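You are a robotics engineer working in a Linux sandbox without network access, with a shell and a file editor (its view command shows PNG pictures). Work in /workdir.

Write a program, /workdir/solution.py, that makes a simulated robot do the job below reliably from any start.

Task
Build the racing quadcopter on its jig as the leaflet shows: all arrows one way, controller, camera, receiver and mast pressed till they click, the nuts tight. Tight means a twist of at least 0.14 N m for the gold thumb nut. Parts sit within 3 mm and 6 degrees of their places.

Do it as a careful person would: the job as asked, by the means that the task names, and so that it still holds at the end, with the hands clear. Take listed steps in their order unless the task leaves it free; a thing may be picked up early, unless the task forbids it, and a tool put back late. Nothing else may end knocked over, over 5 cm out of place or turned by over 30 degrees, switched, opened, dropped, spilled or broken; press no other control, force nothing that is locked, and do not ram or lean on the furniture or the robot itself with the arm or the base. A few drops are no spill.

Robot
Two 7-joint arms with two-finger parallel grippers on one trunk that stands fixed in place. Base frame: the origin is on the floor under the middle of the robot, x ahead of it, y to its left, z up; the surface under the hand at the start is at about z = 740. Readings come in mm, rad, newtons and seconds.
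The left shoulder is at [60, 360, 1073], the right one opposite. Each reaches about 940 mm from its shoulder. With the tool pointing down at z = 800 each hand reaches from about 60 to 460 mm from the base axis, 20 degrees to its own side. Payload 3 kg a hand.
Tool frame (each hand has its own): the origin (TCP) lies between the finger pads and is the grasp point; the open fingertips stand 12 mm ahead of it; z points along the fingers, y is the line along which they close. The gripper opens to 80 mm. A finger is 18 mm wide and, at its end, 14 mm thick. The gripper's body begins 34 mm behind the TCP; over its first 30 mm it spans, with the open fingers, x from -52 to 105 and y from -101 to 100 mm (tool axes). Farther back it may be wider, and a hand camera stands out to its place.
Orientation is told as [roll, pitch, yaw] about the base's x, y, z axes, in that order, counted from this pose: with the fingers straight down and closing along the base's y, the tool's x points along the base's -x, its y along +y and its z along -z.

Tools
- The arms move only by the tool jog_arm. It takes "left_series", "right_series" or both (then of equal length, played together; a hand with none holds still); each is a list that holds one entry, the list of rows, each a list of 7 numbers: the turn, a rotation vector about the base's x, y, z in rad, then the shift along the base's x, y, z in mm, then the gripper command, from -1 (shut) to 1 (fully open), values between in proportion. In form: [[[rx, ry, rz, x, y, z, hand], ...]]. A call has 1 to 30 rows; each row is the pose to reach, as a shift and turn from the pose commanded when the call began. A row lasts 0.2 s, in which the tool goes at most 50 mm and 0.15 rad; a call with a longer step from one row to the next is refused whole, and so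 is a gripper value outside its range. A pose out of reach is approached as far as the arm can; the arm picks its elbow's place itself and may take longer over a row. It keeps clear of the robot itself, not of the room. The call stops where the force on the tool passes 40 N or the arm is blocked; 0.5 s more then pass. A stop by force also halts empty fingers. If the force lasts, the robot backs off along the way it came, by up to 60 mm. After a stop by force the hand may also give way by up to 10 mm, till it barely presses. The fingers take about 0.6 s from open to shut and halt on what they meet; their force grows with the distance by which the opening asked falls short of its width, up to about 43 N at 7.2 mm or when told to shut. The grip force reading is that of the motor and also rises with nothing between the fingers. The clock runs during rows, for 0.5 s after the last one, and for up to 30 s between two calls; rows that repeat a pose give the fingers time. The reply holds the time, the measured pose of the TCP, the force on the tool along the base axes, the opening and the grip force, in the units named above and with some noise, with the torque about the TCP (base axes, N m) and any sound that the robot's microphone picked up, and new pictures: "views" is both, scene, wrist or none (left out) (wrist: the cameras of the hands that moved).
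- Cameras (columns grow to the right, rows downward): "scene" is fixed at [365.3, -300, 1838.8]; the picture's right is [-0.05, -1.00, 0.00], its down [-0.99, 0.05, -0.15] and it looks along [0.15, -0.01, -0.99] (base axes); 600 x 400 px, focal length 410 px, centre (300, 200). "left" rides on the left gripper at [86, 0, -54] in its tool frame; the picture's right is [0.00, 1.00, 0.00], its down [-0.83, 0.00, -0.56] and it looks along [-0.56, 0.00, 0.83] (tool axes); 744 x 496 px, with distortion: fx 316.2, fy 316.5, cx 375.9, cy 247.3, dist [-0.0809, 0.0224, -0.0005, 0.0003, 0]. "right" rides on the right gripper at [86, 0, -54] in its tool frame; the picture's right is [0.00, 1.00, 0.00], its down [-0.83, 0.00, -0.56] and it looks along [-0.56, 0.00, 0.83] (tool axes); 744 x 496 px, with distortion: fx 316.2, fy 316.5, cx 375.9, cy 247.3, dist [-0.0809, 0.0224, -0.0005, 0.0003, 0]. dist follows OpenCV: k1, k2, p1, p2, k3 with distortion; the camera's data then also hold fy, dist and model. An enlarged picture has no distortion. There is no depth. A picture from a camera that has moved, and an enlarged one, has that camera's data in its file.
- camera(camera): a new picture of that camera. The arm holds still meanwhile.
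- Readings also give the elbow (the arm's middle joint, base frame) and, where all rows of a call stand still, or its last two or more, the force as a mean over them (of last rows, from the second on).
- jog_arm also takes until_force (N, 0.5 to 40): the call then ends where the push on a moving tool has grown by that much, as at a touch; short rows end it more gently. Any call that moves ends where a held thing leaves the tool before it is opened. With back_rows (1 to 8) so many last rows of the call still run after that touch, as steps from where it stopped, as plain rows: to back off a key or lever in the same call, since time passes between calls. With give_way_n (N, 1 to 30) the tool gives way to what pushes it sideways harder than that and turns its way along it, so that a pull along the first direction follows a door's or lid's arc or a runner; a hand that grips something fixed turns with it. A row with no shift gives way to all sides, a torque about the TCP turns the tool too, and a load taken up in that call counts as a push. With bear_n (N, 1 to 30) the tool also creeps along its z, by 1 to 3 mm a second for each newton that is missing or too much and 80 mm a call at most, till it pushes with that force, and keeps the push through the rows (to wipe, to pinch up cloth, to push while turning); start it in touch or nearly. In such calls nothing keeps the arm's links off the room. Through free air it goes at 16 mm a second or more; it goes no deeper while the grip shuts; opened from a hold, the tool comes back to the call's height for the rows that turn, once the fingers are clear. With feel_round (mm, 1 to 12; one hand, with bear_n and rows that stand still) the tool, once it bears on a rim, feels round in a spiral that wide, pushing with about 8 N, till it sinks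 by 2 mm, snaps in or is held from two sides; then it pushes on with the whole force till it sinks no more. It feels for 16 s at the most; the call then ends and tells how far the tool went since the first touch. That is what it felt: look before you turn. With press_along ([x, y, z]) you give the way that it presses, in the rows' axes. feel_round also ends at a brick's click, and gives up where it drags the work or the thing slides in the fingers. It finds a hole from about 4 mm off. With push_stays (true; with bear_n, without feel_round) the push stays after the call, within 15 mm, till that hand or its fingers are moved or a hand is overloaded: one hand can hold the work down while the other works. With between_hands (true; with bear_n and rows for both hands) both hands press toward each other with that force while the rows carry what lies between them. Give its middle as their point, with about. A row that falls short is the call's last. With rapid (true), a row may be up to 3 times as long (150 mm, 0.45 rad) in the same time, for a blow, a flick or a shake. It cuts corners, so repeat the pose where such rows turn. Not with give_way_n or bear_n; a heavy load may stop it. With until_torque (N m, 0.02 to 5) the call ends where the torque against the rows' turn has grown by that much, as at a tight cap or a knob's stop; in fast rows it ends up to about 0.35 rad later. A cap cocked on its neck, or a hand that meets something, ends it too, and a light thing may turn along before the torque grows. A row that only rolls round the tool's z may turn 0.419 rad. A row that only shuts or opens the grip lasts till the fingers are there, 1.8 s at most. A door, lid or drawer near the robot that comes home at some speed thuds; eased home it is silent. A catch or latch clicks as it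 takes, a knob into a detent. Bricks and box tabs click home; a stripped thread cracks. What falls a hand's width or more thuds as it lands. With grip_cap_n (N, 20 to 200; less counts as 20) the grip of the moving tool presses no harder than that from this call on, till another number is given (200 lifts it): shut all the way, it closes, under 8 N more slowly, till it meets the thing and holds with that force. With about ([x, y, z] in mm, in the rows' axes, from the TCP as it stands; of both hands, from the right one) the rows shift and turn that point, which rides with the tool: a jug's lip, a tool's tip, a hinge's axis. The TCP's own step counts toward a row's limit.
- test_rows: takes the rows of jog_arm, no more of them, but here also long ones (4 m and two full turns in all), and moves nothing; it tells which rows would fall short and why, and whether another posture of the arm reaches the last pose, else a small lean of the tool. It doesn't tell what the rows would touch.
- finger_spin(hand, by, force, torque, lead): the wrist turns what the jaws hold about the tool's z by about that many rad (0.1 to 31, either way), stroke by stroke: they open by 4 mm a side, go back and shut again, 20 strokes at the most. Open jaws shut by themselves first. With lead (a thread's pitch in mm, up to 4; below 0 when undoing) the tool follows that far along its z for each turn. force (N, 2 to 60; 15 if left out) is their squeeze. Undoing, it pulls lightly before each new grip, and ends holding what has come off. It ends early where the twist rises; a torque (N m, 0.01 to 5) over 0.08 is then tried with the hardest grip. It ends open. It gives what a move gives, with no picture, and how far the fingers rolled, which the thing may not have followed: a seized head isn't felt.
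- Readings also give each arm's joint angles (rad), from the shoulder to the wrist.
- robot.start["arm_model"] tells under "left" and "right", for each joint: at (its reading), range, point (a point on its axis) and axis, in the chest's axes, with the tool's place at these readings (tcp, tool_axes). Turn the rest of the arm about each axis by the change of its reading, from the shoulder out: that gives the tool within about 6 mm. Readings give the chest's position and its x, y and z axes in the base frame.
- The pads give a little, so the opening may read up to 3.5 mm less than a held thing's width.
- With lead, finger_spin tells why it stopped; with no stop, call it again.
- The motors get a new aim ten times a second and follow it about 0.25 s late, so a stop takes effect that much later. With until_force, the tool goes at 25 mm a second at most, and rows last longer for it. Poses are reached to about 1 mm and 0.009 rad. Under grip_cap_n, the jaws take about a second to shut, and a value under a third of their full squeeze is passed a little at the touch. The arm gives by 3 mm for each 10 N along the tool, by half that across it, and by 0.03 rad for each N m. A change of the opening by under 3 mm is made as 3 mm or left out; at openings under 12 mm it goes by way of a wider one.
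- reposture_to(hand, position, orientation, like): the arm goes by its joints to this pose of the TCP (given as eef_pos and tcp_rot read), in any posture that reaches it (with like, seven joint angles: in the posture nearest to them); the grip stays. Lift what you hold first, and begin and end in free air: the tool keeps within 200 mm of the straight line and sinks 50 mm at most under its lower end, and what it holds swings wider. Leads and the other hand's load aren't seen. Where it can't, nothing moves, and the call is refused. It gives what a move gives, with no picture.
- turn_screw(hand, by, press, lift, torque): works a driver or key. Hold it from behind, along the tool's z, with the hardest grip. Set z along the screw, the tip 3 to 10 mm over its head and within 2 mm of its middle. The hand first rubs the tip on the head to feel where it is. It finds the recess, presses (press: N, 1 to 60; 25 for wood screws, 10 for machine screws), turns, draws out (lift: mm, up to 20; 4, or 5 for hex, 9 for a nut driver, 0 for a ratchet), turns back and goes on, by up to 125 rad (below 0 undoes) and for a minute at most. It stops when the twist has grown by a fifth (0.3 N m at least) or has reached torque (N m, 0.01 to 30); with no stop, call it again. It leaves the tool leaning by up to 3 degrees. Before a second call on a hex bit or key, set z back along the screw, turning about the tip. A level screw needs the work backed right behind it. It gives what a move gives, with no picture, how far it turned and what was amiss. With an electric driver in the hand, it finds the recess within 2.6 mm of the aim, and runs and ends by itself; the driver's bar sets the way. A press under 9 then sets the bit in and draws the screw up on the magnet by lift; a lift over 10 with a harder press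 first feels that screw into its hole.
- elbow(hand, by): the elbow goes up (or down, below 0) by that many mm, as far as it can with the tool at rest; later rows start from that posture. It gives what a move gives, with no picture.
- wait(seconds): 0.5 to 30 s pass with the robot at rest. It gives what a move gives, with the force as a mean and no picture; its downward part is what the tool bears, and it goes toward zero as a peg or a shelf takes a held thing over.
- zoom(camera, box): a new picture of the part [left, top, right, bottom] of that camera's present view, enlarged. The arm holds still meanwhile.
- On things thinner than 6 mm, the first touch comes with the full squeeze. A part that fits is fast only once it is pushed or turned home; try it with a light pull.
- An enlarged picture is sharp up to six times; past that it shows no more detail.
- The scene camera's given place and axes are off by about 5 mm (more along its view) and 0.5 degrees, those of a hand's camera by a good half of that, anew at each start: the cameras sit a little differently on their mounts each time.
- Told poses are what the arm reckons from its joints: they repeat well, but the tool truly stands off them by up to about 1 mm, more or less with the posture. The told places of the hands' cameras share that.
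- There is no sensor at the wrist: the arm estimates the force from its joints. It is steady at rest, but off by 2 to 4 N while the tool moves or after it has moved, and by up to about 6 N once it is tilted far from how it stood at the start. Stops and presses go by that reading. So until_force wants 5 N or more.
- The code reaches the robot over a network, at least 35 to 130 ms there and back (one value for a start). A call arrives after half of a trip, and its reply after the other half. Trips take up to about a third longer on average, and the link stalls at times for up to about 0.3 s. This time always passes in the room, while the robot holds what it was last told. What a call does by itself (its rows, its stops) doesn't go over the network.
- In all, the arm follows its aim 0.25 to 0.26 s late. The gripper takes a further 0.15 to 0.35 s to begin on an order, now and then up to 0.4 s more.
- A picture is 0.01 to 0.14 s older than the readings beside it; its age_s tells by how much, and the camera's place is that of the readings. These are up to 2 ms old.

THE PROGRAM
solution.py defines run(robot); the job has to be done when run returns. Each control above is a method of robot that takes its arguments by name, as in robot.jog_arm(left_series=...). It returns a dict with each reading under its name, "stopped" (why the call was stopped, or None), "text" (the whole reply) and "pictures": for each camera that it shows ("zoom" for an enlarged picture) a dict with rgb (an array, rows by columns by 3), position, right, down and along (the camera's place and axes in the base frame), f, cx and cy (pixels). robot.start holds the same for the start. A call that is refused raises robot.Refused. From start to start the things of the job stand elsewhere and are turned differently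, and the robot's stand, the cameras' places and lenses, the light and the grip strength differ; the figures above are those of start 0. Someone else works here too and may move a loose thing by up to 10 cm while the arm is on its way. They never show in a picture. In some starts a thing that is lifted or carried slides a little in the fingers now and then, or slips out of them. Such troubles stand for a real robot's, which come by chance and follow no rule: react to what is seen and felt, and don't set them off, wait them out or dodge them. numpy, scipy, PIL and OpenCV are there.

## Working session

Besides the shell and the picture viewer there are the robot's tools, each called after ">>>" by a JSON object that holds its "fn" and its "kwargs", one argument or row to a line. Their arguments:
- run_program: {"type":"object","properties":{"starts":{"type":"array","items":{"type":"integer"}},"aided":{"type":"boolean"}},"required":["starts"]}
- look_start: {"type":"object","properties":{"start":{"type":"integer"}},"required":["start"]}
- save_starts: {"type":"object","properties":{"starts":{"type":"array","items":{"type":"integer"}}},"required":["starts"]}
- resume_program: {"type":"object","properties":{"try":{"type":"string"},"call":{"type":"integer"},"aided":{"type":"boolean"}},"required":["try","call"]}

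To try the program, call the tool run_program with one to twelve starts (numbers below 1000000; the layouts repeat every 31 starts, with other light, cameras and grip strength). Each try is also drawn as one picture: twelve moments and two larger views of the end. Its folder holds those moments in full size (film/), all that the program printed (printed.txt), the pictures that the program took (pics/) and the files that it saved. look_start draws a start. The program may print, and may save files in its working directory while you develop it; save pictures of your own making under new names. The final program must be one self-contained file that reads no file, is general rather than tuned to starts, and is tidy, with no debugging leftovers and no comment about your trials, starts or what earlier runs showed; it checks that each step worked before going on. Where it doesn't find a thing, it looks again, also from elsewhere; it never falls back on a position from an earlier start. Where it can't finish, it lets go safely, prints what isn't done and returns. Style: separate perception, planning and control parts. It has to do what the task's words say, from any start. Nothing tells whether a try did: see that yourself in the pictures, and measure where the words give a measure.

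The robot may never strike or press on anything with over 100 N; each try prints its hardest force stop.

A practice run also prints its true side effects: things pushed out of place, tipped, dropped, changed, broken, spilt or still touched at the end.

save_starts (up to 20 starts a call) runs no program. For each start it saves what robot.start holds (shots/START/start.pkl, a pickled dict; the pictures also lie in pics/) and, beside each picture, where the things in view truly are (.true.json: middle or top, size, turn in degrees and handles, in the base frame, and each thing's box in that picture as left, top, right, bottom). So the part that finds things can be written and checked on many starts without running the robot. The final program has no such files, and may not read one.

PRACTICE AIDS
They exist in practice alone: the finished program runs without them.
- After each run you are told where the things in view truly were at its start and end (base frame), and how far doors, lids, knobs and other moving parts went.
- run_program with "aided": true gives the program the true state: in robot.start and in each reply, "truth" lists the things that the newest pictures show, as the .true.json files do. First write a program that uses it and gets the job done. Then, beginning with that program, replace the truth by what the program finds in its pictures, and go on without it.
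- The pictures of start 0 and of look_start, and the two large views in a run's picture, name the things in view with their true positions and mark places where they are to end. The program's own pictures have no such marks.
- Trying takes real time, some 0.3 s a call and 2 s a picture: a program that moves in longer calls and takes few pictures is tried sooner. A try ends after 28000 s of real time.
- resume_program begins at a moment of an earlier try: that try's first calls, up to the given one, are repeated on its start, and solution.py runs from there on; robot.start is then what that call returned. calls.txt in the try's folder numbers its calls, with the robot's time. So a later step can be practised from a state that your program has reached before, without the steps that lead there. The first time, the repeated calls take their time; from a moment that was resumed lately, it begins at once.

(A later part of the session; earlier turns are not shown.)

```bash
cd /workdir && cat src/i_grasp.py src/j_tactics.py
```

```text
# =====================================================================================
# Planning, part 3: grasps, ways to let go, and strokes that draw a far part nearer
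# =====================================================================================

Grasp = namedtuple("Grasp", "pose opening pinch firm roomy cost")
Release = namedtuple("Release", "turns cost pose rest")
Stroke = namedtuple("Stroke", "start pull cost")
LEANS = np.array([0, 15, -15, 28, -26, -34, 40, 49, 55]) * DEG  # about the closing line; above zero the camera goes up
LEAN_AT_RELEASE = {"standoff": 9 * DEG, "mast": 9 * DEG, "nut": 15 * DEG, "camera": 20 * DEG, "receiver": 20 * DEG,
                   "controller": 30 * DEG, "power board": 30 * DEG}
HOES = ("orange arm", "white arm")


def tool_frame(across, ahead):
    pose = np.eye(4)
    ahead = unit(ahead - (ahead @ across) * across)
    pose[:3, :3] = np.c_[cross(across, ahead), across, ahead]
    return pose


def pinch_poses(pose, pinch):
    """Each way to set the fingers at this pinch of a part: the tool's pose, its lean, whether it is square on, and
    the slope of the line between the two faces."""
    point, upright = apply(pose, pinch.point), pose[2, 2] > 0.85
    lines = np.outer((1, -1), unit(np.array(pinch.axis, float))) if pinch.axis else at_height(circle(0, 0, 1, 24), 0)
    for across in lines @ pose[:3, :3].T:
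        if abs(across[2]) > (0.45 if pinch.axis or upright else 0.14):
            continue
        if upright:
            yield shift(*point) @ tool_frame(across, -pose[:3, 2]) @ shift(z=pinch.sink - 12), 0.0, True, across[2]
        for closing in [unit(across * [1, 1, 0])] * int(abs(across[2]) < 0.27) + [across] * int(abs(across[2]) > 0.14):
            for lean in LEANS[int(pose[2, 2] > 0.9995):]:
                inset = shift(4.5 * np.clip(lean / 0.5, -1, 1), 0, pinch.sink * (1 - 0.3 * abs(lean)) - 12)
                yield shift(*point) @ tool_frame(closing, -UP) @ turn(y=lean) @ inset, lean, False, across[2]


def skew_pinches(thing):
    """Pinches along every level line through a small part that is not round from above."""
    if thing.shape.radius > 45 or thing.kind in ROUND and abs(thing.pose[2, 2]) > 0.7:
        return []
    middle = np.r_[thing.shape.solids[0].middle[:2], thing.shape.middle[2]]
    points, pinches = part_points(thing.kind) - middle, []
    for line in at_height(circle(0, 0, 1, 24)[:12], 0):
        along, aside = np.array([line, cross(UP, line)]) @ thing.pose[:3, :3]
        extent = points[np.abs(points @ aside) < 11] @ along
        point = middle + along * (extent.max() + extent.min()) / 2
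        pinches.append(Pinch(tuple(point), tuple(along), np.ptp(extent), 5, 0.8, 2.5, True))
    return pinches


def grasps(world, thing, things, pinches):
    """The grasps at these pinches of a part at which the hand touches none of these things, cheapest first."""
    found, spare = [], 0 if "plate" in thing.kind else 1
    for pinch in pinches:
        options = list(pinch_poses(thing.pose, pinch))
        if not options:
            continue
        poses = np.array([option[0] for option in options])
        slants = np.array([option[3] for option in options]) - poses[:, 2, 1]
        limit = (apply(thing.pose, pinch.point)[2] - placed(poses, PAD[PAD[:, 1] == 0])[..., 2].min(1)
                 - np.abs(slants) * pinch.width / 2 - pinch.least + 1e-6)
        misses = world.misses[thing.kind, pinch.axis, pinch.width]
        shut = np.maximum(finger_rise(world, poses, pinch.width, things) + spare, palm_rise(world, poses, things + [thing]))
        todo = np.flatnonzero(shut < limit)
        for play, price in ((13, 0.0), (7.5, 0.5)):
            opening = min(pinch.width + play, FULLY_OPEN)
            if not len(todo):
                break
            rise = np.maximum(shut[todo], finger_rise(world, poses[todo], opening, things + [thing]) + spare).clip(0)
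            fits = rise < limit[todo]
            chosen, rise, todo = todo[fits], rise[fits], todo[~fits]
            if not len(chosen):
                continue
            final = poses[chosen].copy()
            final[:, 2, 3] += rise
            palm = placed(final, PALM_POINTS[::3])
            roomy = palm_rise(world, final, things, ROOMY) < 0
            price = price + 0.5 * (finger_rise(world, final, opening, things, WIDE) > 1) + 0.5 * ~roomy
            price = price + 1.5 * ((world.clutter_at(palm) > palm[..., 2]).sum(1) > 2)
            for pose, index, room, extra in zip(final, chosen, roomy, price + rise / 8 + 1.5 * misses):
                _, lean, square, _ = options[index]
                firm = square and pinch.cost < 1 and misses < 2
                found.append(Grasp(pose, opening, pinch, firm, room, pinch.cost + abs(lean) * 1.5 + extra))
    return sorted(found, key=lambda grasp: grasp.cost)


def load_of(thing, tool, pinch):
    """The load as the fingers leave it when they shut at that pinch: square between their pads."""
    hold = inverse(tool) @ thing.pose
    point = apply(hold, pinch.point)
    if pinch.axis:
        line = hold[:3, :3] @ unit(np.array(pinch.axis, float))
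        spin = cross(line * np.sign(line[1]), ACROSS) * ([0, 0, 1] if "plate" in thing.kind else 1)
    else:
        spin = cross(hold[:3, 2], hold[:3, 2] * [1, 0, 1])
    hold = shift(*point * [1, 0, 1]) @ turn(*spin) @ shift(*-point) @ hold
    if thing.kind == "standoff" and hold[2, 2] > 0:  # its two ends are alike
        hold = hold @ shift(z=30) @ turn(x=np.pi)
    return Load(thing, hold, pinch)


def seat_options(world, seat, load):
    """The ways to bring a part to its seat, as (cost, tool pose, opening at which to let go), cheapest first."""
    spins = np.linspace(0, 2 * np.pi, 24, endpoint=False) if seat.kind in ROUND else [0]
    poses = np.array([world.jig.pose @ seat.pose @ turn(z=spin) @ inverse(load.hold) for spin in spins])
    things, width = world.fixed() + world.to_come(seat), load.pinch.width
    shut, options = hand_rise(world, poses, width, things), {}
    for play, price in ((5, 1.0), (8, 0.4), (13, 0.0)):
        opening = min(width + play, FULLY_OPEN)
        rise = np.maximum(shut, finger_rise(world, poses, opening, things))
        price = price + 0.5 * (finger_rise(world, poses, opening, things, WIDE) > 0.5)
        options.update({k: (price[k], poses[k], opening) for k in np.flatnonzero(rise < 0.6)})
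    return sorted(options.values(), key=lambda option: option[0])


@functools.cache
def turns_to_upright(kind):
    """For each rest of a part, how many times it has to be set down anew until it stands upright."""
    ups = [rest[2, :3] for rest in rests(kind)]
    lines = [unit(np.array(pinch.axis or ALONG, float)) for pinch in PINCHES[kind]]
    counts = [0] + [4] * (len(ups) - 1)
    for _, (a, b) in itertools.product(range(3), itertools.permutations(range(len(ups)), 2)):
        if ups[a] @ ups[b] > -0.3 and any(abs(line @ ups[a]) < 0.3 and abs(line @ ups[b]) < 0.3 for line in lines):
            counts[a] = min(counts[a], counts[b] + 1)
    return counts


def opening_for(load):
    return min(load.pinch.width + 9, FULLY_OPEN)


def releases(level, load):
    """The ways to set the load down at the origin of a bare table, best first. A skew load keeps its side down."""
    kind, found = load.thing.kind, []
    hand = np.vstack([finger_points(opening_for(load))[::2], PALM_POINTS[::3]])
    margins = np.where(hand[:, 2] < -33, 3.0, 0.2)
    for number, rest in enumerate(rests(kind)):
        if kind in ROUND and number:
            down = inverse(load.hold)[:2, 2]
            rest = rest @ turn(z=np.arctan2(-rest[2, 1], -rest[2, 0]) - np.arctan2(down[1], down[0]))
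        tool = rest @ inverse(load.hold)
        if abs(tool[2, 1]) > 0.45 or load.pinch.skew and number != rest_of(kind, load.thing.pose):
            continue
        for lean in np.arange(0, LEAN_AT_RELEASE.get(kind, 6 * DEG) + 1e-6, 3 * DEG):
            pose = turn(*tool[:3, 1] * lean * np.sign(cross(tool[:3, 2], -UP) @ tool[:3, 1])) @ rest
            pose = raised(pose, -apply(pose, load.thing.shape.corners)[:, 2].min())
            drop = max(0.0, (margins - apply(pose @ inverse(load.hold), hand)[:, 2]).max())
            if drop < (2.5 if load.thing.shape.radius < 50 else 7) and (pose @ inverse(load.hold))[2, 2] < -0.35:
                found.append(Release(turns_to_upright(kind)[number], 4 * lean + drop / 3, raised(pose, level + drop), raised(rest, level)))
                break
    return sorted(found, key=lambda release: release[:2])


def free_spots(world, thing, shoulders, avoid):
    """Places on the bare table, within easy reach from these shoulders, that have room for a part; best first."""
    jig, pitch = world.jig.middle, 5.0
    places = np.stack(np.mgrid[jig[0] - 340:jig[0] + 150:pitch, jig[1] - 420:jig[1] + 520:pitch], -1)
    taken = world.heights(places, WIDE, world.others(thing)) > world.level + 1
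    taken |= world.clutter_at(places) > world.level + 1
    taken |= (np.abs(places - jig[:2]) < np.abs(world.jig.high - jig)[:2] + 15).all(-1)
    room = distance_transform_edt(np.pad(~taken, 1))[1:-1, 1:-1] * pitch
    reach = np.array([norm(places - shoulder[:2]) for shoulder in shoulders])
    cost = (-np.minimum(room - 0.8 * thing.shape.radius, 40) / 12 + np.maximum(reach.max(0) - 660, 0) / 30 + np.maximum(420 - reach.min(0), 0) / 30
            + norm(places - thing.middle[:2]) / 600 + norm(places - jig[:2]) / 400)
    for out, distance in world.walls:
        cost += np.maximum(130 - distance + places @ out[:2], 0) / 30
    for other in avoid:
        cost += np.maximum(150 + thing.shape.radius / 2 - norm(places - other.middle[:2]), 0) / 15
    cost[(room < min(thing.shape.radius, 34) + 4) | (reach.max(0) > 780)] = np.inf
    spots = []
    while len(spots) < 16 and np.isfinite(cost.min()):
        spots.append(places[np.unravel_index(cost.argmin(), cost.shape)])
        cost[norm(places - spots[-1]) < 35] = np.inf
    return spots


def is_hoe(load):
    """Whether a motor arm is held by its motor so that its bar slopes away from the hand."""
    bar = -load.hold[:3, 0]
    return load.thing.kind in HOES and bar[2] > 0.4 and abs(bar[1]) < 0.55 and inverse(load.hold)[0, 3] > 80


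def strokes(world, load, target, shoulder, things):
    """The ways to lower the bar's end behind a far part and to draw that toward the shoulder, cheapest first."""
    home, points, found = np.arctan2(*(shoulder - target.middle)[1::-1]), apply(target.pose, part_points(target.kind)), []
    bar, tip = apply(load.hold, part_points(load.thing.kind)), SHAPES[load.thing.kind].corners[:, 0].min()
    aims = [apply(target.pose, pinch.point) for pinch in PINCHES[target.kind] if pinch.cost < 1][:3 if target.shape.radius > 50 else 1]
    for aim, aside in itertools.product(aims, (0, 10, -10, 20, -20, 30, -30, 42, -42)):
        frame = flat(*aim[:2], target.low[2], home + aside * DEG)
        pulls = np.arange(8, 121, 8)
        path = world.heights(points[:, :2] + pulls[:, None, None] * frame[:2, 0], WIDE, things).max(1) < target.low[2] + 1
        length = pulls[np.cumprod(path) > 0].max(initial=0) - 12
        band = apply(inverse(frame), points)
        band = band[np.abs(band[:, 1]) < 10]
        for slope in np.array([38, 32, 26, 21]) * DEG if length > 30 else []:
            behind = (band[:, 0] - (band[:, 2] + 0.5) / np.tan(slope)).min() - 2
            start = frame @ shift(behind, 0, 2.5) @ turn(y=-slope) @ shift(-tip) @ inverse(load.hold)
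            poses = np.array([shift(*frame[:3, 0] * pull) @ start for pull in np.linspace(0, length + 6, 12)])
            clear = (hand_rise(world, poses, load.pinch.width, things, WIDE) < -2) & (world.rise(placed(poses, bar), WIDE, things) < -1)
            pull = (length + 6) * (np.cumprod(clear).sum() - 1) / 11
            if pull > 35 and hand_rise(world, poses[:1], load.pinch.width, [target], WIDE)[0] < -2:
                found.append(Stroke(start, pull * frame[:3, 0], abs(aside) / 40 - 3 * slope - pull / 40))
    return sorted(found, key=lambda stroke: stroke.cost)
# =====================================================================================
# Planning, part 4: what to do next with a part.
# A goal is what the part is wanted for: a seat to fill, or a far part to draw nearer with it.
# =====================================================================================

Move = namedtuple("Move", "side grasp direct")  # direct: in this grasp the part can serve its goal at once
EASY_STRETCH = 688.0


def turn_between(start, end):
    return norm(step_between(start, end)[3:])


class Tactics:
    def __init__(self, world, planners):
        self.world, self.planners, self.verdicts = world, planners, {}

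    def nearest_side(self, thing):
        return min(self.planners, key=lambda side: norm(thing.middle - self.planners[side].arm.shoulder))

    def side_for(self, goal):
        return self.nearest_side(goal) if isinstance(goal, Thing) else "right"

    def last_seat(self, thing):
        return self.world.open_seats(thing.kind)[-1]

    def strain(self, side, pose):
        return max(0.0, self.planners[side].arm.stretch(pose) - EASY_STRETCH) / 10

    def easy(self, side, grasp):
        return grasp.roomy and self.strain(side, grasp.pose) == 0

    def can_take(self, side, grasp):
        """Whether the arm gets to the grasp, to the place above it, and to the place from which it looks at it."""
        planner = self.planners[side]
        if not planner.reaches(grasp.pose):
            return False
        poses = planner.viewpoint(grasp.pose), planner.hover(grasp.pose, FULLY_OPEN, None)
        return poses[0] is not None and planner.reaches(*poses, grasp.pose)

    def all_grasps(self, thing, things):
        """Pairs of side and grasp that are not plainly too far; the skew ones come last."""
        for pinches in (PINCHES[thing.kind], skew_pinches(thing)):
            for grasp, side in itertools.product(grasps(self.world, thing, things, pinches), ("right", "left")):
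                if self.planners[side].arm.stretch(grasp.pose) < WRIST_REACH:
                    yield side, grasp

    def seat_poses(self, seat, load, start):
        """The (tool pose, opening to let go) pairs with which the right hand can seat the load, best first."""
        options = seat_options(self.world, seat, load)
        options.sort(key=lambda option: option[0] + 0.1 * turn_between(start, option[1]) + 0.15 * abs(heading_of(option[1])))
        return ((pose, opening) for _, pose, opening in options if self.planners["right"].reaches(pose))

    def strokes(self, target, load, things):
        """The strokes on a far part that the nearer arm can make with this load, best first."""
        side = self.nearest_side(target)
        planner = self.planners[side]
        options = strokes(self.world, load, target, planner.arm.shoulder, things)
        options.sort(key=lambda stroke: stroke.cost + self.strain(side, stroke.start))
        return (stroke for stroke in options
                if planner.reaches(stroke.start, raised(stroke.start, 40), shift(*stroke.pull) @ stroke.start))

    def serves(self, thing, grasp, goal):
        load = load_of(thing, grasp.pose, grasp.pinch)
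        if isinstance(goal, Thing):
            return is_hoe(load) and any(self.strokes(goal, load, self.world.others(thing, goal)))
        return grasp.firm and any(self.seat_poses(goal, load, grasp.pose))

    def first_release(self, thing, grasp):
        load = load_of(thing, grasp.pose, grasp.pinch)
        return next(iter(releases(self.world.level, load)), None)

    def promising(self, thing, goal, things):
        """Whether a part that lay there could next be used for the goal, or at least be turned toward upright."""
        side, turns = self.side_for(goal), turns_to_upright(thing.kind)[rest_of(thing.kind, thing.pose)]
        for grasp in grasps(self.world, thing, things, PINCHES[thing.kind]):
            if self.easy(side, grasp):
                release = turns and self.first_release(thing, grasp)
                useful = release and release.turns < turns if turns else self.serves(thing, grasp, goal)
                if useful and self.can_take(side, grasp):
                    return True
        return False

    def set_downs(self, side, load, start, goal, avoid=(), picky=True):
        """Tool poses at which to let go of the load, each with the part's pose then; if picky, one nearer to its goal."""
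        world, thing, planner = self.world, load.thing, self.planners[side]
        things = world.others(thing)
        later = things + ([] if isinstance(goal, Thing) else world.to_come(goal))
        spots = free_spots(world, thing, [planner.arm.shoulder, self.planners[self.side_for(goal)].arm.shoulder], avoid)
        for release, spot in itertools.product(releases(world.level, load)[:2], spots):
            ahead = heading_of(start) - heading_of(release.pose @ inverse(load.hold))
            frames = np.array([flat(*spot, 0, ahead + k * np.pi / 6) for k in sorted(range(-6, 6), key=abs)])
            tools, points = frames @ release.pose @ inverse(load.hold), placed(frames @ release.rest, part_points(thing.kind))
            free = world.heights(points[..., :2], ROOMY, things).max(1) < world.level + 1
            free &= (world.clutter_at(points) > world.level + 1).mean(1) < 0.1
            free &= hand_rise(world, tools, opening_for(load), things, WIDE) < 0.6
            usable = ((tool, frame @ release.rest) for frame, tool in zip(frames[free], tools[free])
                      if self.strain(side, tool) == 0 and planner.reaches(tool, raised(tool, 80))
                      and (not picky or self.promising(Thing(thing.kind, frame @ release.rest, 2.0), goal, later)))
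            yield from itertools.islice(usable, 2)

    def ways_to_be_rid_of(self, side, load, start, goal, avoid):
        """Set-downs that bring the load nearer to its goal, then any others, and last the place that it came from."""
        for picky in (True, False):
            yield from itertools.islice(self.set_downs(side, load, start, goal, avoid, picky), 4)
        tool = load.thing.pose @ inverse(load.hold)
        rise = max(0.0, hand_rise(self.world, tool[None], load.pinch.width, self.world.others(load.thing))[0])
        if rise < 6:
            yield raised(tool, rise), load.thing.pose

    def direct_moves(self, thing, goal, start):
        side, options = self.side_for(goal), grasps(self.world, thing, self.world.others(thing), PINCHES[thing.kind])
        for grasp in sorted(options, key=lambda grasp: self.effort(side, grasp, start)):
            if self.strain(side, grasp.pose) < 3 and self.serves(thing, grasp, goal) and self.can_take(side, grasp):
                yield Move(side, grasp, True)

    def effort(self, side, grasp, start):
        return (grasp.cost + 0.25 * turn_between(start, grasp.pose) + 0.1 * abs(heading_of(grasp.pose))
                + self.strain(side, grasp.pose) + 0.3 * (side == "left"))

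    def moves(self, thing, goal, at_once, starts):
        """The ways to take a part with the hands that stand at these starts, best first."""
        if at_once and self.side_for(goal) in starts:
            yield from self.direct_moves(thing, goal, starts[self.side_for(goal)])
        ranked = []
        for side, grasp in self.all_grasps(thing, self.world.others(thing)):
            release = side in starts and self.first_release(thing, grasp)
            if release:
                ranked.append((10 * release.turns + release.cost + self.effort(side, grasp, starts[side]), side, grasp))
        reachable = (entry for entry in sorted(ranked, key=lambda entry: entry[0]) if self.can_take(*entry[1:]))
        for _, side, grasp in itertools.islice(reachable, 12):
            load = load_of(thing, grasp.pose, grasp.pinch)
            if any(self.set_downs(side, load, grasp.pose, goal)):
                yield Move(side, grasp, False)

    def awkward(self, thing):
        """Whether a part would be hard to take, if it stayed where it is until its turn."""
        place = thing.kind, *np.round(thing.middle / 4)
        if place not in self.verdicts:
            later = self.world.fixed() + self.world.to_come(self.last_seat(thing))
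            self.verdicts[place] = not any(self.easy(side, grasp) and self.can_take(side, grasp)
                                           for side, grasp in self.all_grasps(thing, later))
        return self.verdicts[place]

    def fewest_in_the_way(self, thing, ways):
        """The loose parts that block that one of the ways which has the fewest; a way is a test for one part."""
        near = [other for other in self.world.loose() if other is not thing and norm(other.middle - thing.middle) < 330]
        return min(([other for other in near if blocks(other)] for blocks in itertools.islice(ways, 25)), key=len, default=None)

    def pinch_blockers(self, thing):
        """The loose parts that keep the hands from a part; None if no hand would reach it even without them."""
        return self.fewest_in_the_way(thing, (
            lambda other, grasp=grasp: hand_rise(self.world, grasp.pose[None], grasp.opening, [other])[0] > 0.05
            for side, grasp in self.all_grasps(thing, self.world.fixed())
            if self.planners[side].reaches(grasp.pose)))

    def stroke_blockers(self, target):
        """The loose parts that are in the way of drawing a far part nearer; None if it cannot be done anyhow."""
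        hoe = Thing(HOES[0], np.eye(4), 0.0)
        pinch = PINCHES[hoe.kind][-1]
        loads = [load_of(hoe, pose, pinch) for pose, lean, _, _ in pinch_poses(hoe.pose, pinch) if round(lean / DEG) in (-34, 49)]

        def blocks(other, stroke, load):
            shares = np.linspace(0, min(1, 70 / norm(stroke.pull)), 8)[:, None, None]
            points = np.vstack([apply(target.pose, part_points(target.kind)) + UP, apply(stroke.start, np.vstack(
                [apply(load.hold, part_points(hoe.kind)), finger_points(pinch.width), PALM_POINTS]))]) + shares * stroke.pull
            return (other.heights(points, WIDE + 2) > points[..., 2] - 3).any()

        return self.fewest_in_the_way(target, (
            functools.partial(blocks, stroke=stroke, load=load) for load in filter(is_hoe, loads)
            for stroke in itertools.islice(self.strokes(target, load, self.world.fixed()), 12)))
```

```bash
cd /workdir && cat src/k_hand.py src/l_rig.py
```

```text
# =====================================================================================
# Control, part 1: an arm with its gripper and camera
# =====================================================================================

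GRIP_CAP = 60.0  # above the full squeeze; it only makes the fingers shut more gently


def camera_pose(picture):
    pose = shift(*picture["position"])
    axes = np.array([picture["right"], picture["down"], picture["along"]]).T
    pose[:3, :3] = Rotation.from_matrix(axes).as_matrix()
    return pose


class Dropped(Exception):
    """The part has left the fingers."""


class Hand:
    """Moves count from the measured pose, so that each one also makes up for what the one before fell short."""

    def __init__(self, robot, side):
        self.robot, self.side, self.arm = robot, side, Arm(robot.start, side)
        self.opening, self.load, self.least_width, self.sounds = FULLY_OPEN, None, 0.0, ""
        self.read(robot.start)
        picture = robot.start["pictures"][side]
        self.mount = inverse(self.pose) @ camera_pose(picture)
        self.lens, self.neutral = View(picture, np.eye(4)), table_colour([picture["rgb"]])

    def read(self, reply):
        def reading(name):
            return np.array(reply[f"{self.side}_{name}"], float)

        self.pose = np.eye(4)
        self.pose[:3, :3] = Rotation.from_euler("xyz", reading("tcp_rot")).as_matrix() @ TOOL_DOWN[:3, :3]
        self.pose[:3, 3] = reading("eef_pos")
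        self.joints, self.width, self.force = reading("joint angles"), float(reading("width")), reading("force")
        self.stopped, self.sounds = reply["stopped"], self.sounds + str(reply.get("heard") or "")
        log.reply(self, reply)  #dev
        if self.load and self.width < self.least_width:
            raise Dropped

    def use(self, tool, **arguments):
        self.read(getattr(self.robot, tool)(hand=self.side, **arguments))

    def jog(self, steps, **options):
        """One call with these steps (a shift, then a turn) from the present aim. Returns why it stopped, or None."""
        grip = float(np.clip(2 * self.opening / FULLY_OPEN - 1, -1, 1))
        rows = [[float(number) for number in (*step[3:], *step[:3], grip)] for step in steps]
        log.call(self, rows, options)  #dev
        self.read(self.robot.jog_arm(**{f"{self.side}_series": [rows]}, **options))
        return self.stopped

    def follow(self, poses, **options):
        """Goes through the poses. Returns why it did not get to the last one, or None."""
        poses = list(poses)
        while poses:
            poses = subdivided(self.pose, poses[0]) + poses[1:]
            steps = [step_between(self.pose, pose) for pose in poses[:30]]
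            steps = list(itertools.takewhile(lambda step: norm(step[3:]) < 2.9, steps))
            if self.jog(steps, **options):
                return self.stopped
            miss, poses = step_between(self.pose, poses[len(steps) - 1]), poses[len(steps):]
            if norm(miss[:3]) > 15 or norm(miss[3:]) > 0.12:
                return "the arm fell short"
        return None

    def swing(self, pose, joints):
        """Goes by the joints to a pose and posture, or by rows along the same way. Returns why it stopped, or None."""
        orientation = Rotation.from_matrix((pose @ TOOL_DOWN)[:3, :3]).as_euler("xyz")
        try:
            log.call(self, [np.r_[pose[:3, 3], joints]], "swing")  #dev
            self.use("reposture_to", position=pose[:3, 3].tolist(), orientation=orientation.tolist(), like=joints.tolist())
        except self.robot.Refused:
            log.say("refused", self.side, self.pose[:3, 3].round(), pose[:3, 3].round())  #dev
            way = np.linspace(self.joints, joints, 3 + int(np.abs(joints - self.joints).max() / 0.06))
            return self.follow([*self.arm.forward(way[1:-1])[0], pose])
        return self.stopped or ("the arm fell short" if norm((pose - self.pose)[:3, 3]) > 15 else None)

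    def go(self, pose, **options):
        return self.follow(leg(self.pose, pose), **options)

    def creep(self, pose, stride, **options):
        """Goes straight to the pose in rows of about that length."""
        step = step_between(self.pose, pose)
        count = int(np.clip(np.ceil(max(norm(step[:3]) / stride, norm(step[3:]) / 0.05)), 1, 30))
        return self.jog([step * (k + 1) / count for k in range(count)], **options)

    def hold_still(self, rows=1):
        self.jog(np.zeros((rows, 6)))

    def touch(self, pose, stride, force, near):
        """Creeps toward the pose till the hand meets something, and returns whether it did.

        The force reading wanders, so a stop that is not near the height expected counts only if it comes twice.
        """
        for _ in range(4):
            height = self.pose[2, 3]
            if not self.creep(pose, stride, until_force=force):
                return False
            if self.pose[2, 3] < near or self.pose[2, 3] > height - 0.4:
                break
        return True

    def grip(self, opening):
        """Moves the fingers; a stop by force halts them, so the order is then given again."""
        self.opening = opening
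        for _ in range(3):
            if not self.jog(np.zeros((1, 6)), grip_cap_n=GRIP_CAP):
                break

    def look(self, around=None):
        """A picture; enlarged to show these points, if any are given."""
        camera = self.pose @ self.mount
        if around is None:
            picture = self.robot.camera(camera=self.side)["pictures"][self.side]
        else:
            pixels = np.clip(self.lens.pixels(apply(inverse(camera), around)), 0, self.lens.size)
            share = np.clip((np.ptp(pixels, axis=0) / self.lens.size).max(), 1 / 6, 0.999)
            half = share * self.lens.size / 2
            middle = np.clip((pixels.min(0) + pixels.max(0)) / 2, half, self.lens.size - half)
            edges = np.r_[middle - half, middle + half].tolist()
            picture = self.robot.zoom(camera=self.side, box=edges)["pictures"]["zoom"]
        view = View(picture, camera, [(hand_shape(round(self.width)), self.pose)], self.neutral)
        log.view(self, view, picture)  #dev
        return view
# =====================================================================================
# Control, part 2: moving the arms about, and looking for things
# =====================================================================================

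STATIONS = {  # for each round of looking: the camera's place from the jig, how steeply it looks down, and its turn
    "right": [[(-220, -230, 80, 0), (30, -240, 65, 0), (10, 0, 65, 0), (-220, 30, 80, 0)],
              [(-280, -120, 88, 0), (-100, -240, 75, -35), (90, -230, 58, -20), (-90, 60, 75, 20)]],
    "left": [[(-220, 390, 80, 0), (-110, 220, 68, 0), (10, 400, 65, 0)],
             [(-270, 280, 88, 0), (-100, 430, 75, -25), (70, 330, 58, 0)]]}


class Unfinished(Exception):
    """The job cannot go on."""


class OutOfReach(Unfinished):
    """There is no way to take a part, for now."""


class Rig:
    """The two arms. One works while the other one is parked, and an empty hand travels open."""

    def __init__(self, robot, world):
        self.hands = {side: Hand(robot, side) for side in PARKS}
        left, right = (hand.arm for hand in self.hands.values())
        self.planners = {"left": Planner(world, left, right), "right": Planner(world, right, left)}
        self.working = self.hands["left"]

    def lift_clear(self, hand, least=0.0):
        planner = self.planners[hand.side]
        heights = [planner.hover(hand.pose, width, hand.load, least)[2, 3] - hand.pose[2, 3]
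                   for width in ([hand.width] if hand.load else [hand.width, (hand.width + FULLY_OPEN) / 2, FULLY_OPEN])]
        if max(heights) > 0.5:
            hand.go(raised(hand.pose, max(heights)))

    def travel(self, hand, *poses):
        """Takes the hand to the first pose, in free air, in a stance that suits the others. Returns whether it got there."""
        if self.working not in (None, hand):
            self.park()
        self.working = hand
        self.lift_clear(hand)
        if not hand.load and hand.opening < FULLY_OPEN:
            hand.grip(FULLY_OPEN)
        stops = self.planners[hand.side].route(hand.pose, hand.joints, poses, hand.width, hand.load)
        stopped = stops and any(hand.swing(*stop) for stop in stops)
        if stopped or not stops:  #dev
            log.say("travel", hand.side, stopped and hand.stopped or stopped or "no route", hand.pose[:3, 3].round(), poses[0][:3, 3].round())  #dev
        if stopped:
            hand.hold_still(3)
        return bool(stops) and not stopped

    def park(self):
        hand = self.working
        for _ in range(3):
            if self.working is None or self.travel(hand, PARKS[hand.side]):
                self.working = None
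                return
            hand.go(raised(hand.pose, 40))
        raise Unfinished(f"the {hand.side} arm finds no way back")


class Scout:
    """Takes pictures, and keeps the world up to date with them."""

    def __init__(self, rig, world):
        self.rig, self.world = rig, world

    def look_from(self, hand, place, elevation, yaw=0.0, leeway=180):
        """A picture from that place of the camera, or from so much nearer; None if the hand cannot get there."""
        planner, back = self.rig.planners[hand.side], unit((hand.arm.shoulder - place) * [1, 1, 0])
        pose = turn(z=yaw) @ turn(y=elevation + np.arcsin((TOOL_DOWN @ hand.mount)[2, 2])) @ TOOL_DOWN
        for distance in range(0, leeway + 1, 20):
            pose[:3, 3] = place + distance * back - pose[:3, :3] @ hand.mount[:3, 3]
            if hand.arm.stretch(pose) < EASY_STRETCH and planner.reaches(pose):
                if planner.headroom([pose], FULLY_OPEN, None)[0] < 0 and self.rig.travel(hand, pose):
                    hand.hold_still()
                    return hand.look()
        return None

    def look_at(self, place, count=2):
        """Up to so many pictures of a place on the table, from different sides."""
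        views, bearings = [], []
        tall = [thing for thing in self.world.things
                if thing.high[2] > place[2] + 35 and norm((thing.middle - place)[:2]) > thing.shape.radius / 2]
        for hand in sorted(self.rig.hands.values(),
                           key=lambda hand: norm((place - hand.arm.shoulder)[:2]) - 150 * (hand is self.rig.working)):
            ahead = np.arctan2(*(place - hand.arm.shoulder)[1::-1])
            for elevation, aside in itertools.product((68, 56, 44), (-20, 20, 0, -50, 50)):
                bearing = ahead + aside * DEG
                eye = place - apply(turn(z=bearing) @ turn(y=elevation * DEG), (250, 0, 0))
                hidden = any(thing.shape.hides(apply(inverse(thing.pose), [place + 15 * UP]), apply(inverse(thing.pose), eye), 8)[0]
                             for thing in tall)
                if len(views) < count and not hidden and all(abs(bearing - other) > 0.3 for other in bearings):
                    view = self.look_from(hand, eye, elevation * DEG, bearing, 0)
                    views, bearings = (views + [view], bearings + [bearing]) if view else (views, bearings)
            if views:
                break
        return views

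    def tour(self, hand, number):
        """Pictures of the hand's side of the table, each with the tool's pose."""
        shots = []
        for x, y, elevation, yaw in STATIONS[hand.side][number]:
            view = self.look_from(hand, self.world.jig.middle + [x, y, 330], elevation * DEG, yaw * DEG)
            shots += [(hand.pose, view)] if view else []
        return shots

    def find_jig(self):
        world, hand, views = self.world, self.rig.hands["right"], []
        ahead = hand.arm.shoulder * [1, 1, 0] + [440, 140, world.level + 340]
        world.jig = Thing("jig", shift(*ahead[:2] + [150, 0], world.level), 1.0)
        for y in (0, 170, -130):
            views += filter(None, [self.look_from(hand, ahead + [0, y, 0], 65 * DEG)])
            entry = find_wooden("jig", views, world.level, world.jig.middle)
            log("jig", entry.pose[:3, 3], entry.score)  #dev
            if entry.score > 0.55:
                world.jig.put(entry.pose, 1.0)
                return world.things.append(world.jig)
        raise Unfinished("the jig is not to be seen")

    def survey(self):
        """Finds the jig, sets the cameras right by it and by the fingers, and then finds everything else."""
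        world, hands, shots, finger_views = self.world, list(self.rig.hands.values()), [], []
        self.find_jig()
        for number, hand in enumerate(hands):
            own = self.tour(hand, 0)
            finger_views.append(mount_from_fingers(hand.look(apply(hand.pose, FINGERS.corners * 1.1)), hand.pose))
            hand.mount, hand.neutral = finger_views[-1].camera, table_colour([view.rgb for _, view in own])
            shots += [(number, tool, view) for tool, view in own]
        views = [view for _, _, view in shots]

        def remount():
            for number, tool, view in shots:
                view.camera, view.neutral, view.mask = tool @ hands[number].mount, hands[number].neutral, None

        remount()
        pose = find_wooden("jig", views, world.level, world.jig.middle).pose
        (hands[0].mount, hands[1].mount), pose = calibrate([hand.mount for hand in hands], finger_views, shots, pose)
        world.jig.put(flat(*pose[:3, 3], yaw_of(pose)), 0.3)
        world.level = pose[2, 3]
        remount()
        find_everything(world, views)
        log("missing", KIT - Counter(thing.kind for thing in world.things), [(t.kind, t.middle.round()) for t in world.things if t.kind not in KIT], world.walls)  #dev
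        for kind in self.missing_kinds():
            self.follow_hints(kind, 1)
        if self.missing_kinds():
            self.look_around(1)
        log.dump(world)  #dev

    def missing_kinds(self):
        return [kind for kind in SEARCH_ORDER if self.world.missing(kind)]

    def look_around(self, number):
        hands = sorted(self.rig.hands.values(), key=lambda hand: hand is not self.rig.working)
        self.take_stock([view for hand in hands for _, view in self.tour(hand, number)])

    def follow_hints(self, kind, wanted):
        """Takes a closer look at doubtful finds of a kind, as long as so many of it are missing."""
        for _ in range(3):
            hint = max((hint for hint in self.world.hints if hint.kind == kind), key=lambda hint: hint.score, default=None)
            if hint and self.world.missing(kind) >= wanted:
                self.take_stock(self.look_at(apply(hint.pose, SHAPES[kind].middle)))
                self.world.hints = [other for other in self.world.hints if norm(other.pose[:3, 3] - hint.pose[:3, 3]) > 40]

    def search(self, kind, near=None):
        """Looks for a part until one more of its kind is known: round the place given, at doubtful finds, all over."""
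        missing = self.world.missing(kind)
        if near is not None:
            self.take_stock(self.look_at(near))
        for number in (1, 0):
            self.follow_hints(kind, missing)
            if self.world.missing(kind) >= missing:
                self.look_around(number)
        self.follow_hints(kind, missing)

    def take_stock(self, views):
        """Forgets the parts that are no longer where they were, and looks for all that are missing."""
        gone = [thing for thing in self.world.loose() if missed_in(views, thing, self.world)]
        self.world.things = self.world.others(*gone)
        log("stock", "gone", [thing.kind for thing in gone], "missing", self.missing_kinds())  #dev
        find_parts(self.world, views, self.missing_kinds(), fallen=True)

    def find_again(self, thing, near):
        log("find again", thing.kind, near.round())  #dev
        self.world.things = self.world.others(thing)
        self.search(thing.kind, near)

    def inspect(self, hand, thing):
        """Measures a part, and those beside it, from close by. Returns whether it is still there."""
        hand.hold_still()
        view = hand.look(np.vstack([thing.middle + box(-38, 38, -38, 38, 0, 0), apply(thing.pose, thing.shape.corners * 1.15)]))
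        pose, score = close_fit(self.world, thing, view)
        log("inspect", thing.kind, round(score, 2), step_between(thing.pose, pose) * [1, 1, 1, 57, 57, 57])  #dev
        if score < SURE:
            return False
        thing.put(pose, 0.4)
        for other in self.world.loose():
            if other.doubt > 1 and norm(other.middle - thing.middle) < 60 + other.shape.radius:
                if view.sees(apply(other.pose, other.shape.points)).mean() > 0.7:
                    pose, score = close_fit(self.world, other, view)
                    if score > SURE + 0.1:
                        other.put(pose, 0.8)
        return True

    def measure_load(self, hand, view=None):
        """Measures how the part lies in the fingers, and returns whether that is much as it was thought to be."""
        load = hand.load
        if load.pinch.skew:
            return True
        view = view or hand.look(apply(hand.pose @ load.hold, load.thing.shape.corners * 1.3))
        measured, score = held_fit(view, hand.pose, load)
        hand.load = measured if score > 0.35 else load
        points = part_points(load.thing.kind)
        return norm(apply(hand.load.hold, points) - apply(load.hold, points)).max() < 3 + load.thing.shape.radius / 25

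    def finds_seated(self, hand, seat):
        """Whether a part shows on its seat, from where the hand is or else from farther off."""
        home = self.world.jig.pose @ seat.pose
        hand.hold_still()
        view = hand.look(apply(home, np.vstack([SHAPES[seat.kind].corners * 1.15, box(-35, 35, -35, 35, 0, 0)])))
        return is_seated(self.world, seat, view) or any(
            is_seated(self.world, seat, view) for view in self.look_at(apply(home, SHAPES[seat.kind].middle)))
```

```bash
cd /workdir && cat src/m_job.py
```

```text
# =====================================================================================
# Control, part 3: handling one part
# =====================================================================================

NUT_TORQUE, NUT_LEAD = 0.22, 0.8
STANDS_PROUD = {None: 2.0, "click": 3.5, "thread": 6.2}  # how high over its seat a part may come to rest, by fastening
NUDGES = [(0, 0, 0), (0, 0, 0), (0.4, 0.3, 0.015), (-0.4, -0.3, -0.015), (-0.3, 0.4, 0)]  # for each try at a seat


class Handler:
    def __init__(self, rig, scout, tactics):
        self.rig, self.scout, self.tactics, self.world = rig, scout, tactics, scout.world

    def approach(self, thing, goal, at_once):
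        """Brings a hand to where it sees the part from close by, and returns it; None if there is no way to take it."""
        starts = {side: hand.pose for side, hand in self.rig.hands.items()}
        for side, grasp, _ in itertools.islice(self.tactics.moves(thing, goal, at_once, starts), 6):
            viewpoint = self.rig.planners[side].viewpoint(grasp.pose)
            if self.rig.travel(self.rig.hands[side], viewpoint, grasp.pose):
                return self.rig.hands[side]
        return None

    def take(self, hand, thing, goal, at_once):
        """Picks up the part in front of the hand. Returns the move that it made, or None if the hand is still empty."""
        if not self.scout.inspect(hand, thing):
            log.say("not there", thing.kind, thing.middle.round())  #dev
            return self.scout.find_again(thing, thing.middle)
        for move in itertools.islice(self.tactics.moves(thing, goal, at_once, {hand.side: hand.pose}), 6):
            above = self.rig.planners[hand.side].hover(move.grasp.pose, FULLY_OPEN, None)
            if self.rig.travel(hand, above, move.grasp.pose):
                log("take", thing.kind, hand.side, "direct" if move.direct else "skew" if move.grasp.pinch.skew else "relay", np.round(move.grasp.pinch.point), round(move.grasp.cost, 2), move.grasp.pose[:3, 3], round(np.arcsin(move.grasp.pose[2, 0]) / DEG), round(heading_of(move.grasp.pose) / DEG), round(hand.arm.stretch(move.grasp.pose)))  #dev
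                self.world.misses[thing.kind, move.grasp.pinch.axis, move.grasp.pinch.width] += 1
                if self.pinch(hand, thing, move.grasp):
                    self.world.misses.clear()
                    hand.creep(raised(hand.pose, 12), 4)
                    self.rig.lift_clear(hand, 20)
                    self.scout.measure_load(hand)
                    return move
                hand.go(raised(hand.pose, above[2, 3] - hand.pose[2, 3]))
                return self.scout.take_stock([hand.look()])
        return None

    def pinch(self, hand, thing, grasp):
        """Lowers the fingers round the part and shuts them. Returns whether they hold it."""
        height, pinch = grasp.pose[2, 3], grasp.pinch
        feel = "plate" in thing.kind and finger_rise(self.world, grasp.pose[None], grasp.opening, self.world.others(thing))[0] > -1.5
        hand.grip(grasp.opening)
        if hand.touch(raised(grasp.pose, 3), 5, 9, 0) or hand.touch(raised(grasp.pose, -4 * feel), 1.0, 5, height + 1.5):
            if hand.pose[2, 3] > height + 2:
                log.say("bumped", thing.kind, (hand.pose - grasp.pose)[:3, 3])  #dev
                return False
            hand.creep(raised(hand.pose, 1.1), 2)
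        elif feel:
            hand.creep(grasp.pose, 2)
        load = load_of(thing, hand.pose, pinch)
        hand.grip(0.0)
        log("gripped", hand.width, round(pinch.width, 1))  #dev
        if not (7 if pinch.skew else max(1, pinch.width - 4.5)) < hand.width < pinch.width + 2.5 + 6 * pinch.skew:
            log.say("missed", thing.kind, hand.width)  #dev
            hand.grip(grasp.opening)
            return False
        hand.load, hand.least_width = load, 7 if pinch.skew else max(1, hand.width - 4.5)
        return True

    def let_go(self, hand, opening, pose, doubt):
        thing, hand.load = hand.load.thing, None
        hand.grip(opening)
        thing.put(pose, doubt)
        hand.creep(raised(hand.pose, 10), 4)
        self.rig.lift_clear(hand)

    def carry(self, hand, plan):
        """Takes the load above the first tool pose of a plan that the arm gets to, and returns the plan's entry.

        An entry is (tool pose, least height above it, anything else, later tool poses). The plan is made anew if the part slides.
        """
        for _ in range(4):
            for entry in itertools.islice(plan(), 10):
                above = self.rig.planners[hand.side].hover(entry[0], hand.width + 1.5, hand.load, entry[1])
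                if self.rig.travel(hand, above, entry[0], *entry[3:]):
                    break
            else:
                return None
            hold = hand.load.hold
            if self.scout.measure_load(hand):
                return entry[0], entry[0] @ hold, entry[2]
        return None

    def set_down(self, hand, goal, avoid=()):
        """Puts the load on a free spot of the table."""
        thing, skew = hand.load.thing, hand.load.pinch.skew
        entry = self.carry(hand, lambda: ((tool, 10, pose) for tool, pose in self.tactics.ways_to_be_rid_of(
            hand.side, hand.load, hand.pose, goal, avoid)))
        if entry is None:
            raise Unfinished(f"there is no place to set the {thing.kind} down")
        tool, planned, rest = entry
        log("set down", thing.kind, rest[:3, 3], round(np.arcsin(tool[2, 0]) / DEG), round(heading_of(tool) / DEG))  #dev
        sunk = np.subtract(*(apply(pose, thing.shape.corners)[:, 2].min() for pose in (planned, tool @ hand.load.hold)))
        floor = tool[2, 3] + sunk
        if not hand.touch(raised(tool, sunk + 3), 4, 7, 0):
            hand.touch(raised(tool, sunk - 0.4), 1.2, 6, floor + 1.5)
        self.let_go(hand, opening_for(hand.load), rest, 2.0)
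        if skew:
            self.scout.find_again(thing, thing.middle)

    def draw_near(self, hand, target):
        """Draws a far part toward the robot with the end of the motor arm in the hand."""
        things = self.world.others(target, hand.load.thing)
        entry = self.carry(hand, lambda: ((stroke.start, 25, stroke.pull, shift(*stroke.pull) @ stroke.start)
                                          for stroke in self.tactics.strokes(target, hand.load, things)))
        if entry:
            _, hoe, pull = entry
            tool = hoe @ inverse(hand.load.hold)
            log("stroke", target.kind, target.middle.round(), pull.round(), round(np.arcsin(hoe[2, 0]) / DEG), round(hand.arm.stretch(tool)))  #dev
            hand.creep(raised(tool, 15), 5)
            if hand.touch(tool, 3, 6, 0):
                tool = raised(tool, hand.pose[2, 3] - tool[2, 3] + 1.5)
            hand.creep(shift(*pull) @ tool, 6, until_force=12)
            target.put(shift(*(hand.pose - tool)[:2, 3]) @ target.pose, 10.0)
            hand.creep(shift(*-6 * unit(pull) + 12 * UP) @ hand.pose, 4)
        self.set_down(hand, self.tactics.last_seat(hand.load.thing), [target])
        if entry:
            self.scout.find_again(target, target.middle)

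    def line_up(self, hand, seat, tool):
        """Measures the load and the build in one picture from just over the pins. Returns the tool's pose for the seat."""
        shape = hand.load.thing.shape
        hand.creep(raised(tool, seat.entry + 6), 5, until_force=9)
        hand.hold_still()
        corners, home = shape.corners * 1.15, self.world.jig.pose @ seat.pose
        view = hand.look(np.vstack([apply(hand.pose @ hand.load.hold, corners), apply(home, corners),
                                    apply(home, box(-35, 35, -35, 35, 0, 0))]))
        self.scout.measure_load(hand, view)
        home = build_fit(self.world, view.behind([(shape, hand.pose @ hand.load.hold)])).pose @ seat.pose
        if seat.kind in ROUND:
            home = home @ turn(z=wrap(heading_of(hand.pose) - heading_of(home @ inverse(hand.load.hold))))
        return home @ inverse(hand.load.hold)

    def lower(self, hand, seat, tool):
        """Lowers the load over its pins, and returns whether it went down as far as it should."""
        proud = tool[2, 3] + STANDS_PROUD[seat.fastening]
        for height in (4.0, 2.2, 0.8):
            hand.creep(raised(tool, seat.entry + height), 3)
        hand.sounds = ""
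        if not hand.touch(raised(tool, seat.entry - 4), 1.0, 6, proud):
            hand.touch(raised(tool, -2.5), 3, 9, proud)
        log("  down", step_between(tool, hand.pose) * [1, 1, 1, 57, 57, 57], hand.force)  #dev
        return hand.pose[2, 3] < proud

    def press_home(self, hand, tool):
        """Presses the load, harder each time, and returns whether it clicked."""
        for force in (27, 31, 34):
            if not hand.sounds:
                hand.creep(raised(tool, -14), 1.5, until_force=force)
                log("  pressed", step_between(tool, hand.pose) * [1, 1, 1, 57, 57, 57], hand.force, hand.sounds)  #dev
        return bool(hand.sounds)

    def tighten(self, hand):
        """Runs the nut down its thread, and returns whether it is tight. If not, the fingers hold it again."""
        load, hand.load, tight = hand.load, None, False
        for _ in range(SPINS):
            hand.use("finger_spin", by=25, force=15, torque=NUT_TORQUE, lead=NUT_LEAD)
            log("  spun", hand.pose[:3, 3], hand.stopped)  #dev
            tight = "torque asked for" in (hand.stopped or "")
            if tight:
                break
        tight = tight or SPINS < 3  #dev
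        if not tight:
            hand.grip(0.0)
        hand.load = load
        return tight

    def fit(self, hand, seat):
        """Brings the load over its pins, lowers it onto them and makes it fast; if that fails, sets it aside."""
        world, thing, planner = self.world, hand.load.thing, self.rig.planners[hand.side]
        for tool, opening in itertools.islice(self.tactics.seat_poses(seat, hand.load, hand.pose), 6):
            above = planner.hover(raised(tool, seat.entry), hand.width + 1.5, hand.load)
            if self.rig.travel(hand, above, tool):
                break
        else:
            return self.set_down(hand, seat)
        for x, y, yaw in NUDGES:
            tool = self.line_up(hand, seat, tool)
            if hand_rise(world, tool[None], opening, world.others(thing))[0] > 2:
                log.say("slid too far", seat.kind)  #dev
                break
            if self.lower(hand, seat, moved(tool, [x, y, 0, 0, 0, yaw])):
                if seat.fastening is None or (self.press_home(hand, tool) if seat.fastening == "click" else self.tighten(hand)):
                    self.let_go(hand, opening, world.jig.pose @ seat.pose, 0.0)
                    if seat.fastening or self.scout.finds_seated(hand, seat):
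                        thing.seat = seat
                        return log("SEATED", seat.kind)  #dev
                    else:
                        log.say("not seated", seat.kind)  #dev
                        self.scout.find_again(thing, thing.middle)
                    return None
            log.say("no entry", seat.kind, round(hand.pose[2, 3] - tool[2, 3], 1))  #dev
            hand.creep(raised(hand.pose, tool[2, 3] + seat.entry + 4 - hand.pose[2, 3]), 4)
        self.rig.lift_clear(hand, 10)
        return self.set_down(hand, seat)


# =====================================================================================
# Control, part 4: the order of work
# =====================================================================================

TABLE_LEVEL = 740.0  # roughly; the jig's pictures tell it better


class Job:
    def __init__(self, robot):
        self.world = World(TABLE_LEVEL)
        log.world = self.world  #dev
        self.rig = Rig(robot, self.world)
        self.scout, self.tactics = Scout(self.rig, self.world), Tactics(self.world, self.rig.planners)
        self.handler = Handler(self.rig, self.scout, self.tactics)
        self.tidied = Counter()

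    def advance(self, thing, goal, at_once, waiting=()):
        """One step toward using a part for its goal or, if not at once, toward having it ready on a free spot.

        Waiting are the parts for whose sake this is done.
        """
        cover = [other for other in self.world.loose() if other not in (thing, *waiting) and other.lies_on(thing)]
        hand = None if cover else self.handler.approach(thing, goal, at_once)
        if hand is None:
            return self.make_way(thing, cover, (*waiting, thing))
        place = thing.middle
        try:
            move = self.handler.take(hand, thing, goal, at_once)
            if move and move.direct:
                (self.handler.draw_near if isinstance(goal, Thing) else self.handler.fit)(hand, goal)
            elif move:
                self.handler.set_down(hand, goal, waiting)
        except Dropped:
            log.say("dropped", thing.kind, hand.pose[:3, 3].round())  #dev
            hand.load = None
            self.scout.find_again(thing, np.r_[hand.pose[:2, 3], self.world.level])
        if "plate" in thing.kind and self.scout.missing_kinds():
            self.scout.take_stock(self.scout.look_at(place))
        return None

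    def make_way(self, thing, cover, waiting):
        """One step toward getting at a part: moves another one aside, or draws it nearer with a motor arm."""
        tactics, hoes = self.tactics, [hoe for hoe in self.world.loose(*HOES) if hoe not in waiting]
        blockers = cover or [other for other in tactics.pinch_blockers(thing) or [] if other not in waiting]
        if not blockers and hoes:
            blockers = tactics.stroke_blockers(thing)
        log("blocked", thing.kind, thing.middle.round(), blockers and [other.kind for other in blockers])  #dev
        if blockers is None or len(waiting) > 4 or not (blockers or hoes) or set(blockers) & set(waiting):
            raise OutOfReach(f"the {thing.kind} cannot be reached")
        if blockers:
            other = min(blockers, key=lambda other: other.middle[0])
            return self.advance(other, tactics.last_seat(other), False, waiting)
        start = self.rig.hands[tactics.nearest_side(thing)].pose
        hoe = min(hoes, key=lambda hoe: norm(hoe.middle - thing.middle) + 500 * tactics.awkward(hoe)
                  - 1000 * any(tactics.direct_moves(hoe, thing, start)))
        return self.advance(hoe, thing, True, waiting)

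    def tidy(self, seat):
        """Moves those parts to free spots that lie on the jig, or that would be hard to take at their turn."""
        while True:
            things = [thing for thing in self.world.loose() if self.tidied[thing.kind] < 6 + 3 * KIT[thing.kind] and (
                thing.reaches_over(self.world.jig) and thing.kind != seat.kind or self.tactics.awkward(thing))]
            if not things:
                return
            thing = min(things, key=lambda thing: thing.middle[0])
            self.tidied[thing.kind] += 1
            log("tidy", thing.kind, thing.middle.round())  #dev
            with contextlib.suppress(OutOfReach):
                self.advance(thing, self.tactics.last_seat(thing), False)

    def fill(self, seat):
        home, tried = (self.world.jig.pose @ seat.pose)[:3, 3], Counter()
        for _ in range(14):
            self.tidy(seat)
            if not self.world.loose(seat.kind):
                self.scout.search(seat.kind)
            if not self.world.loose(seat.kind):
                raise Unfinished(f"no {seat.kind} is to be seen")
            thing = min(self.world.loose(seat.kind), key=lambda thing: norm(thing.middle - home) + 60 * tried[thing])
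            tried[thing] += 1
            self.advance(thing, seat, True)
            if self.world.occupant(seat):
                return
        raise Unfinished(f"the {seat.kind} does not go onto its place")

    def withdraw(self):
        """Lowers whatever a hand still holds until it meets something, lets go, and parks the hand."""
        hand = self.rig.working
        if hand and hand.load:
            load, hand.load = hand.load, None
            hand.touch(raised(hand.pose, self.world.level - hand.pose[2, 3]), 6, 6, 0)
            hand.grip(opening_for(load))
        with contextlib.suppress(Unfinished):
            self.rig.park()


def run(robot):
    job = Job(robot)
    try:
        job.scout.survey()
        for seat in SEATS[:LIMIT]:
            job.fill(seat)
    except Unfinished as trouble:
        print(f"Stopped: {trouble}. Not fitted: {', '.join(seat.kind for seat in job.world.open_seats())}.")
    job.withdraw()
```

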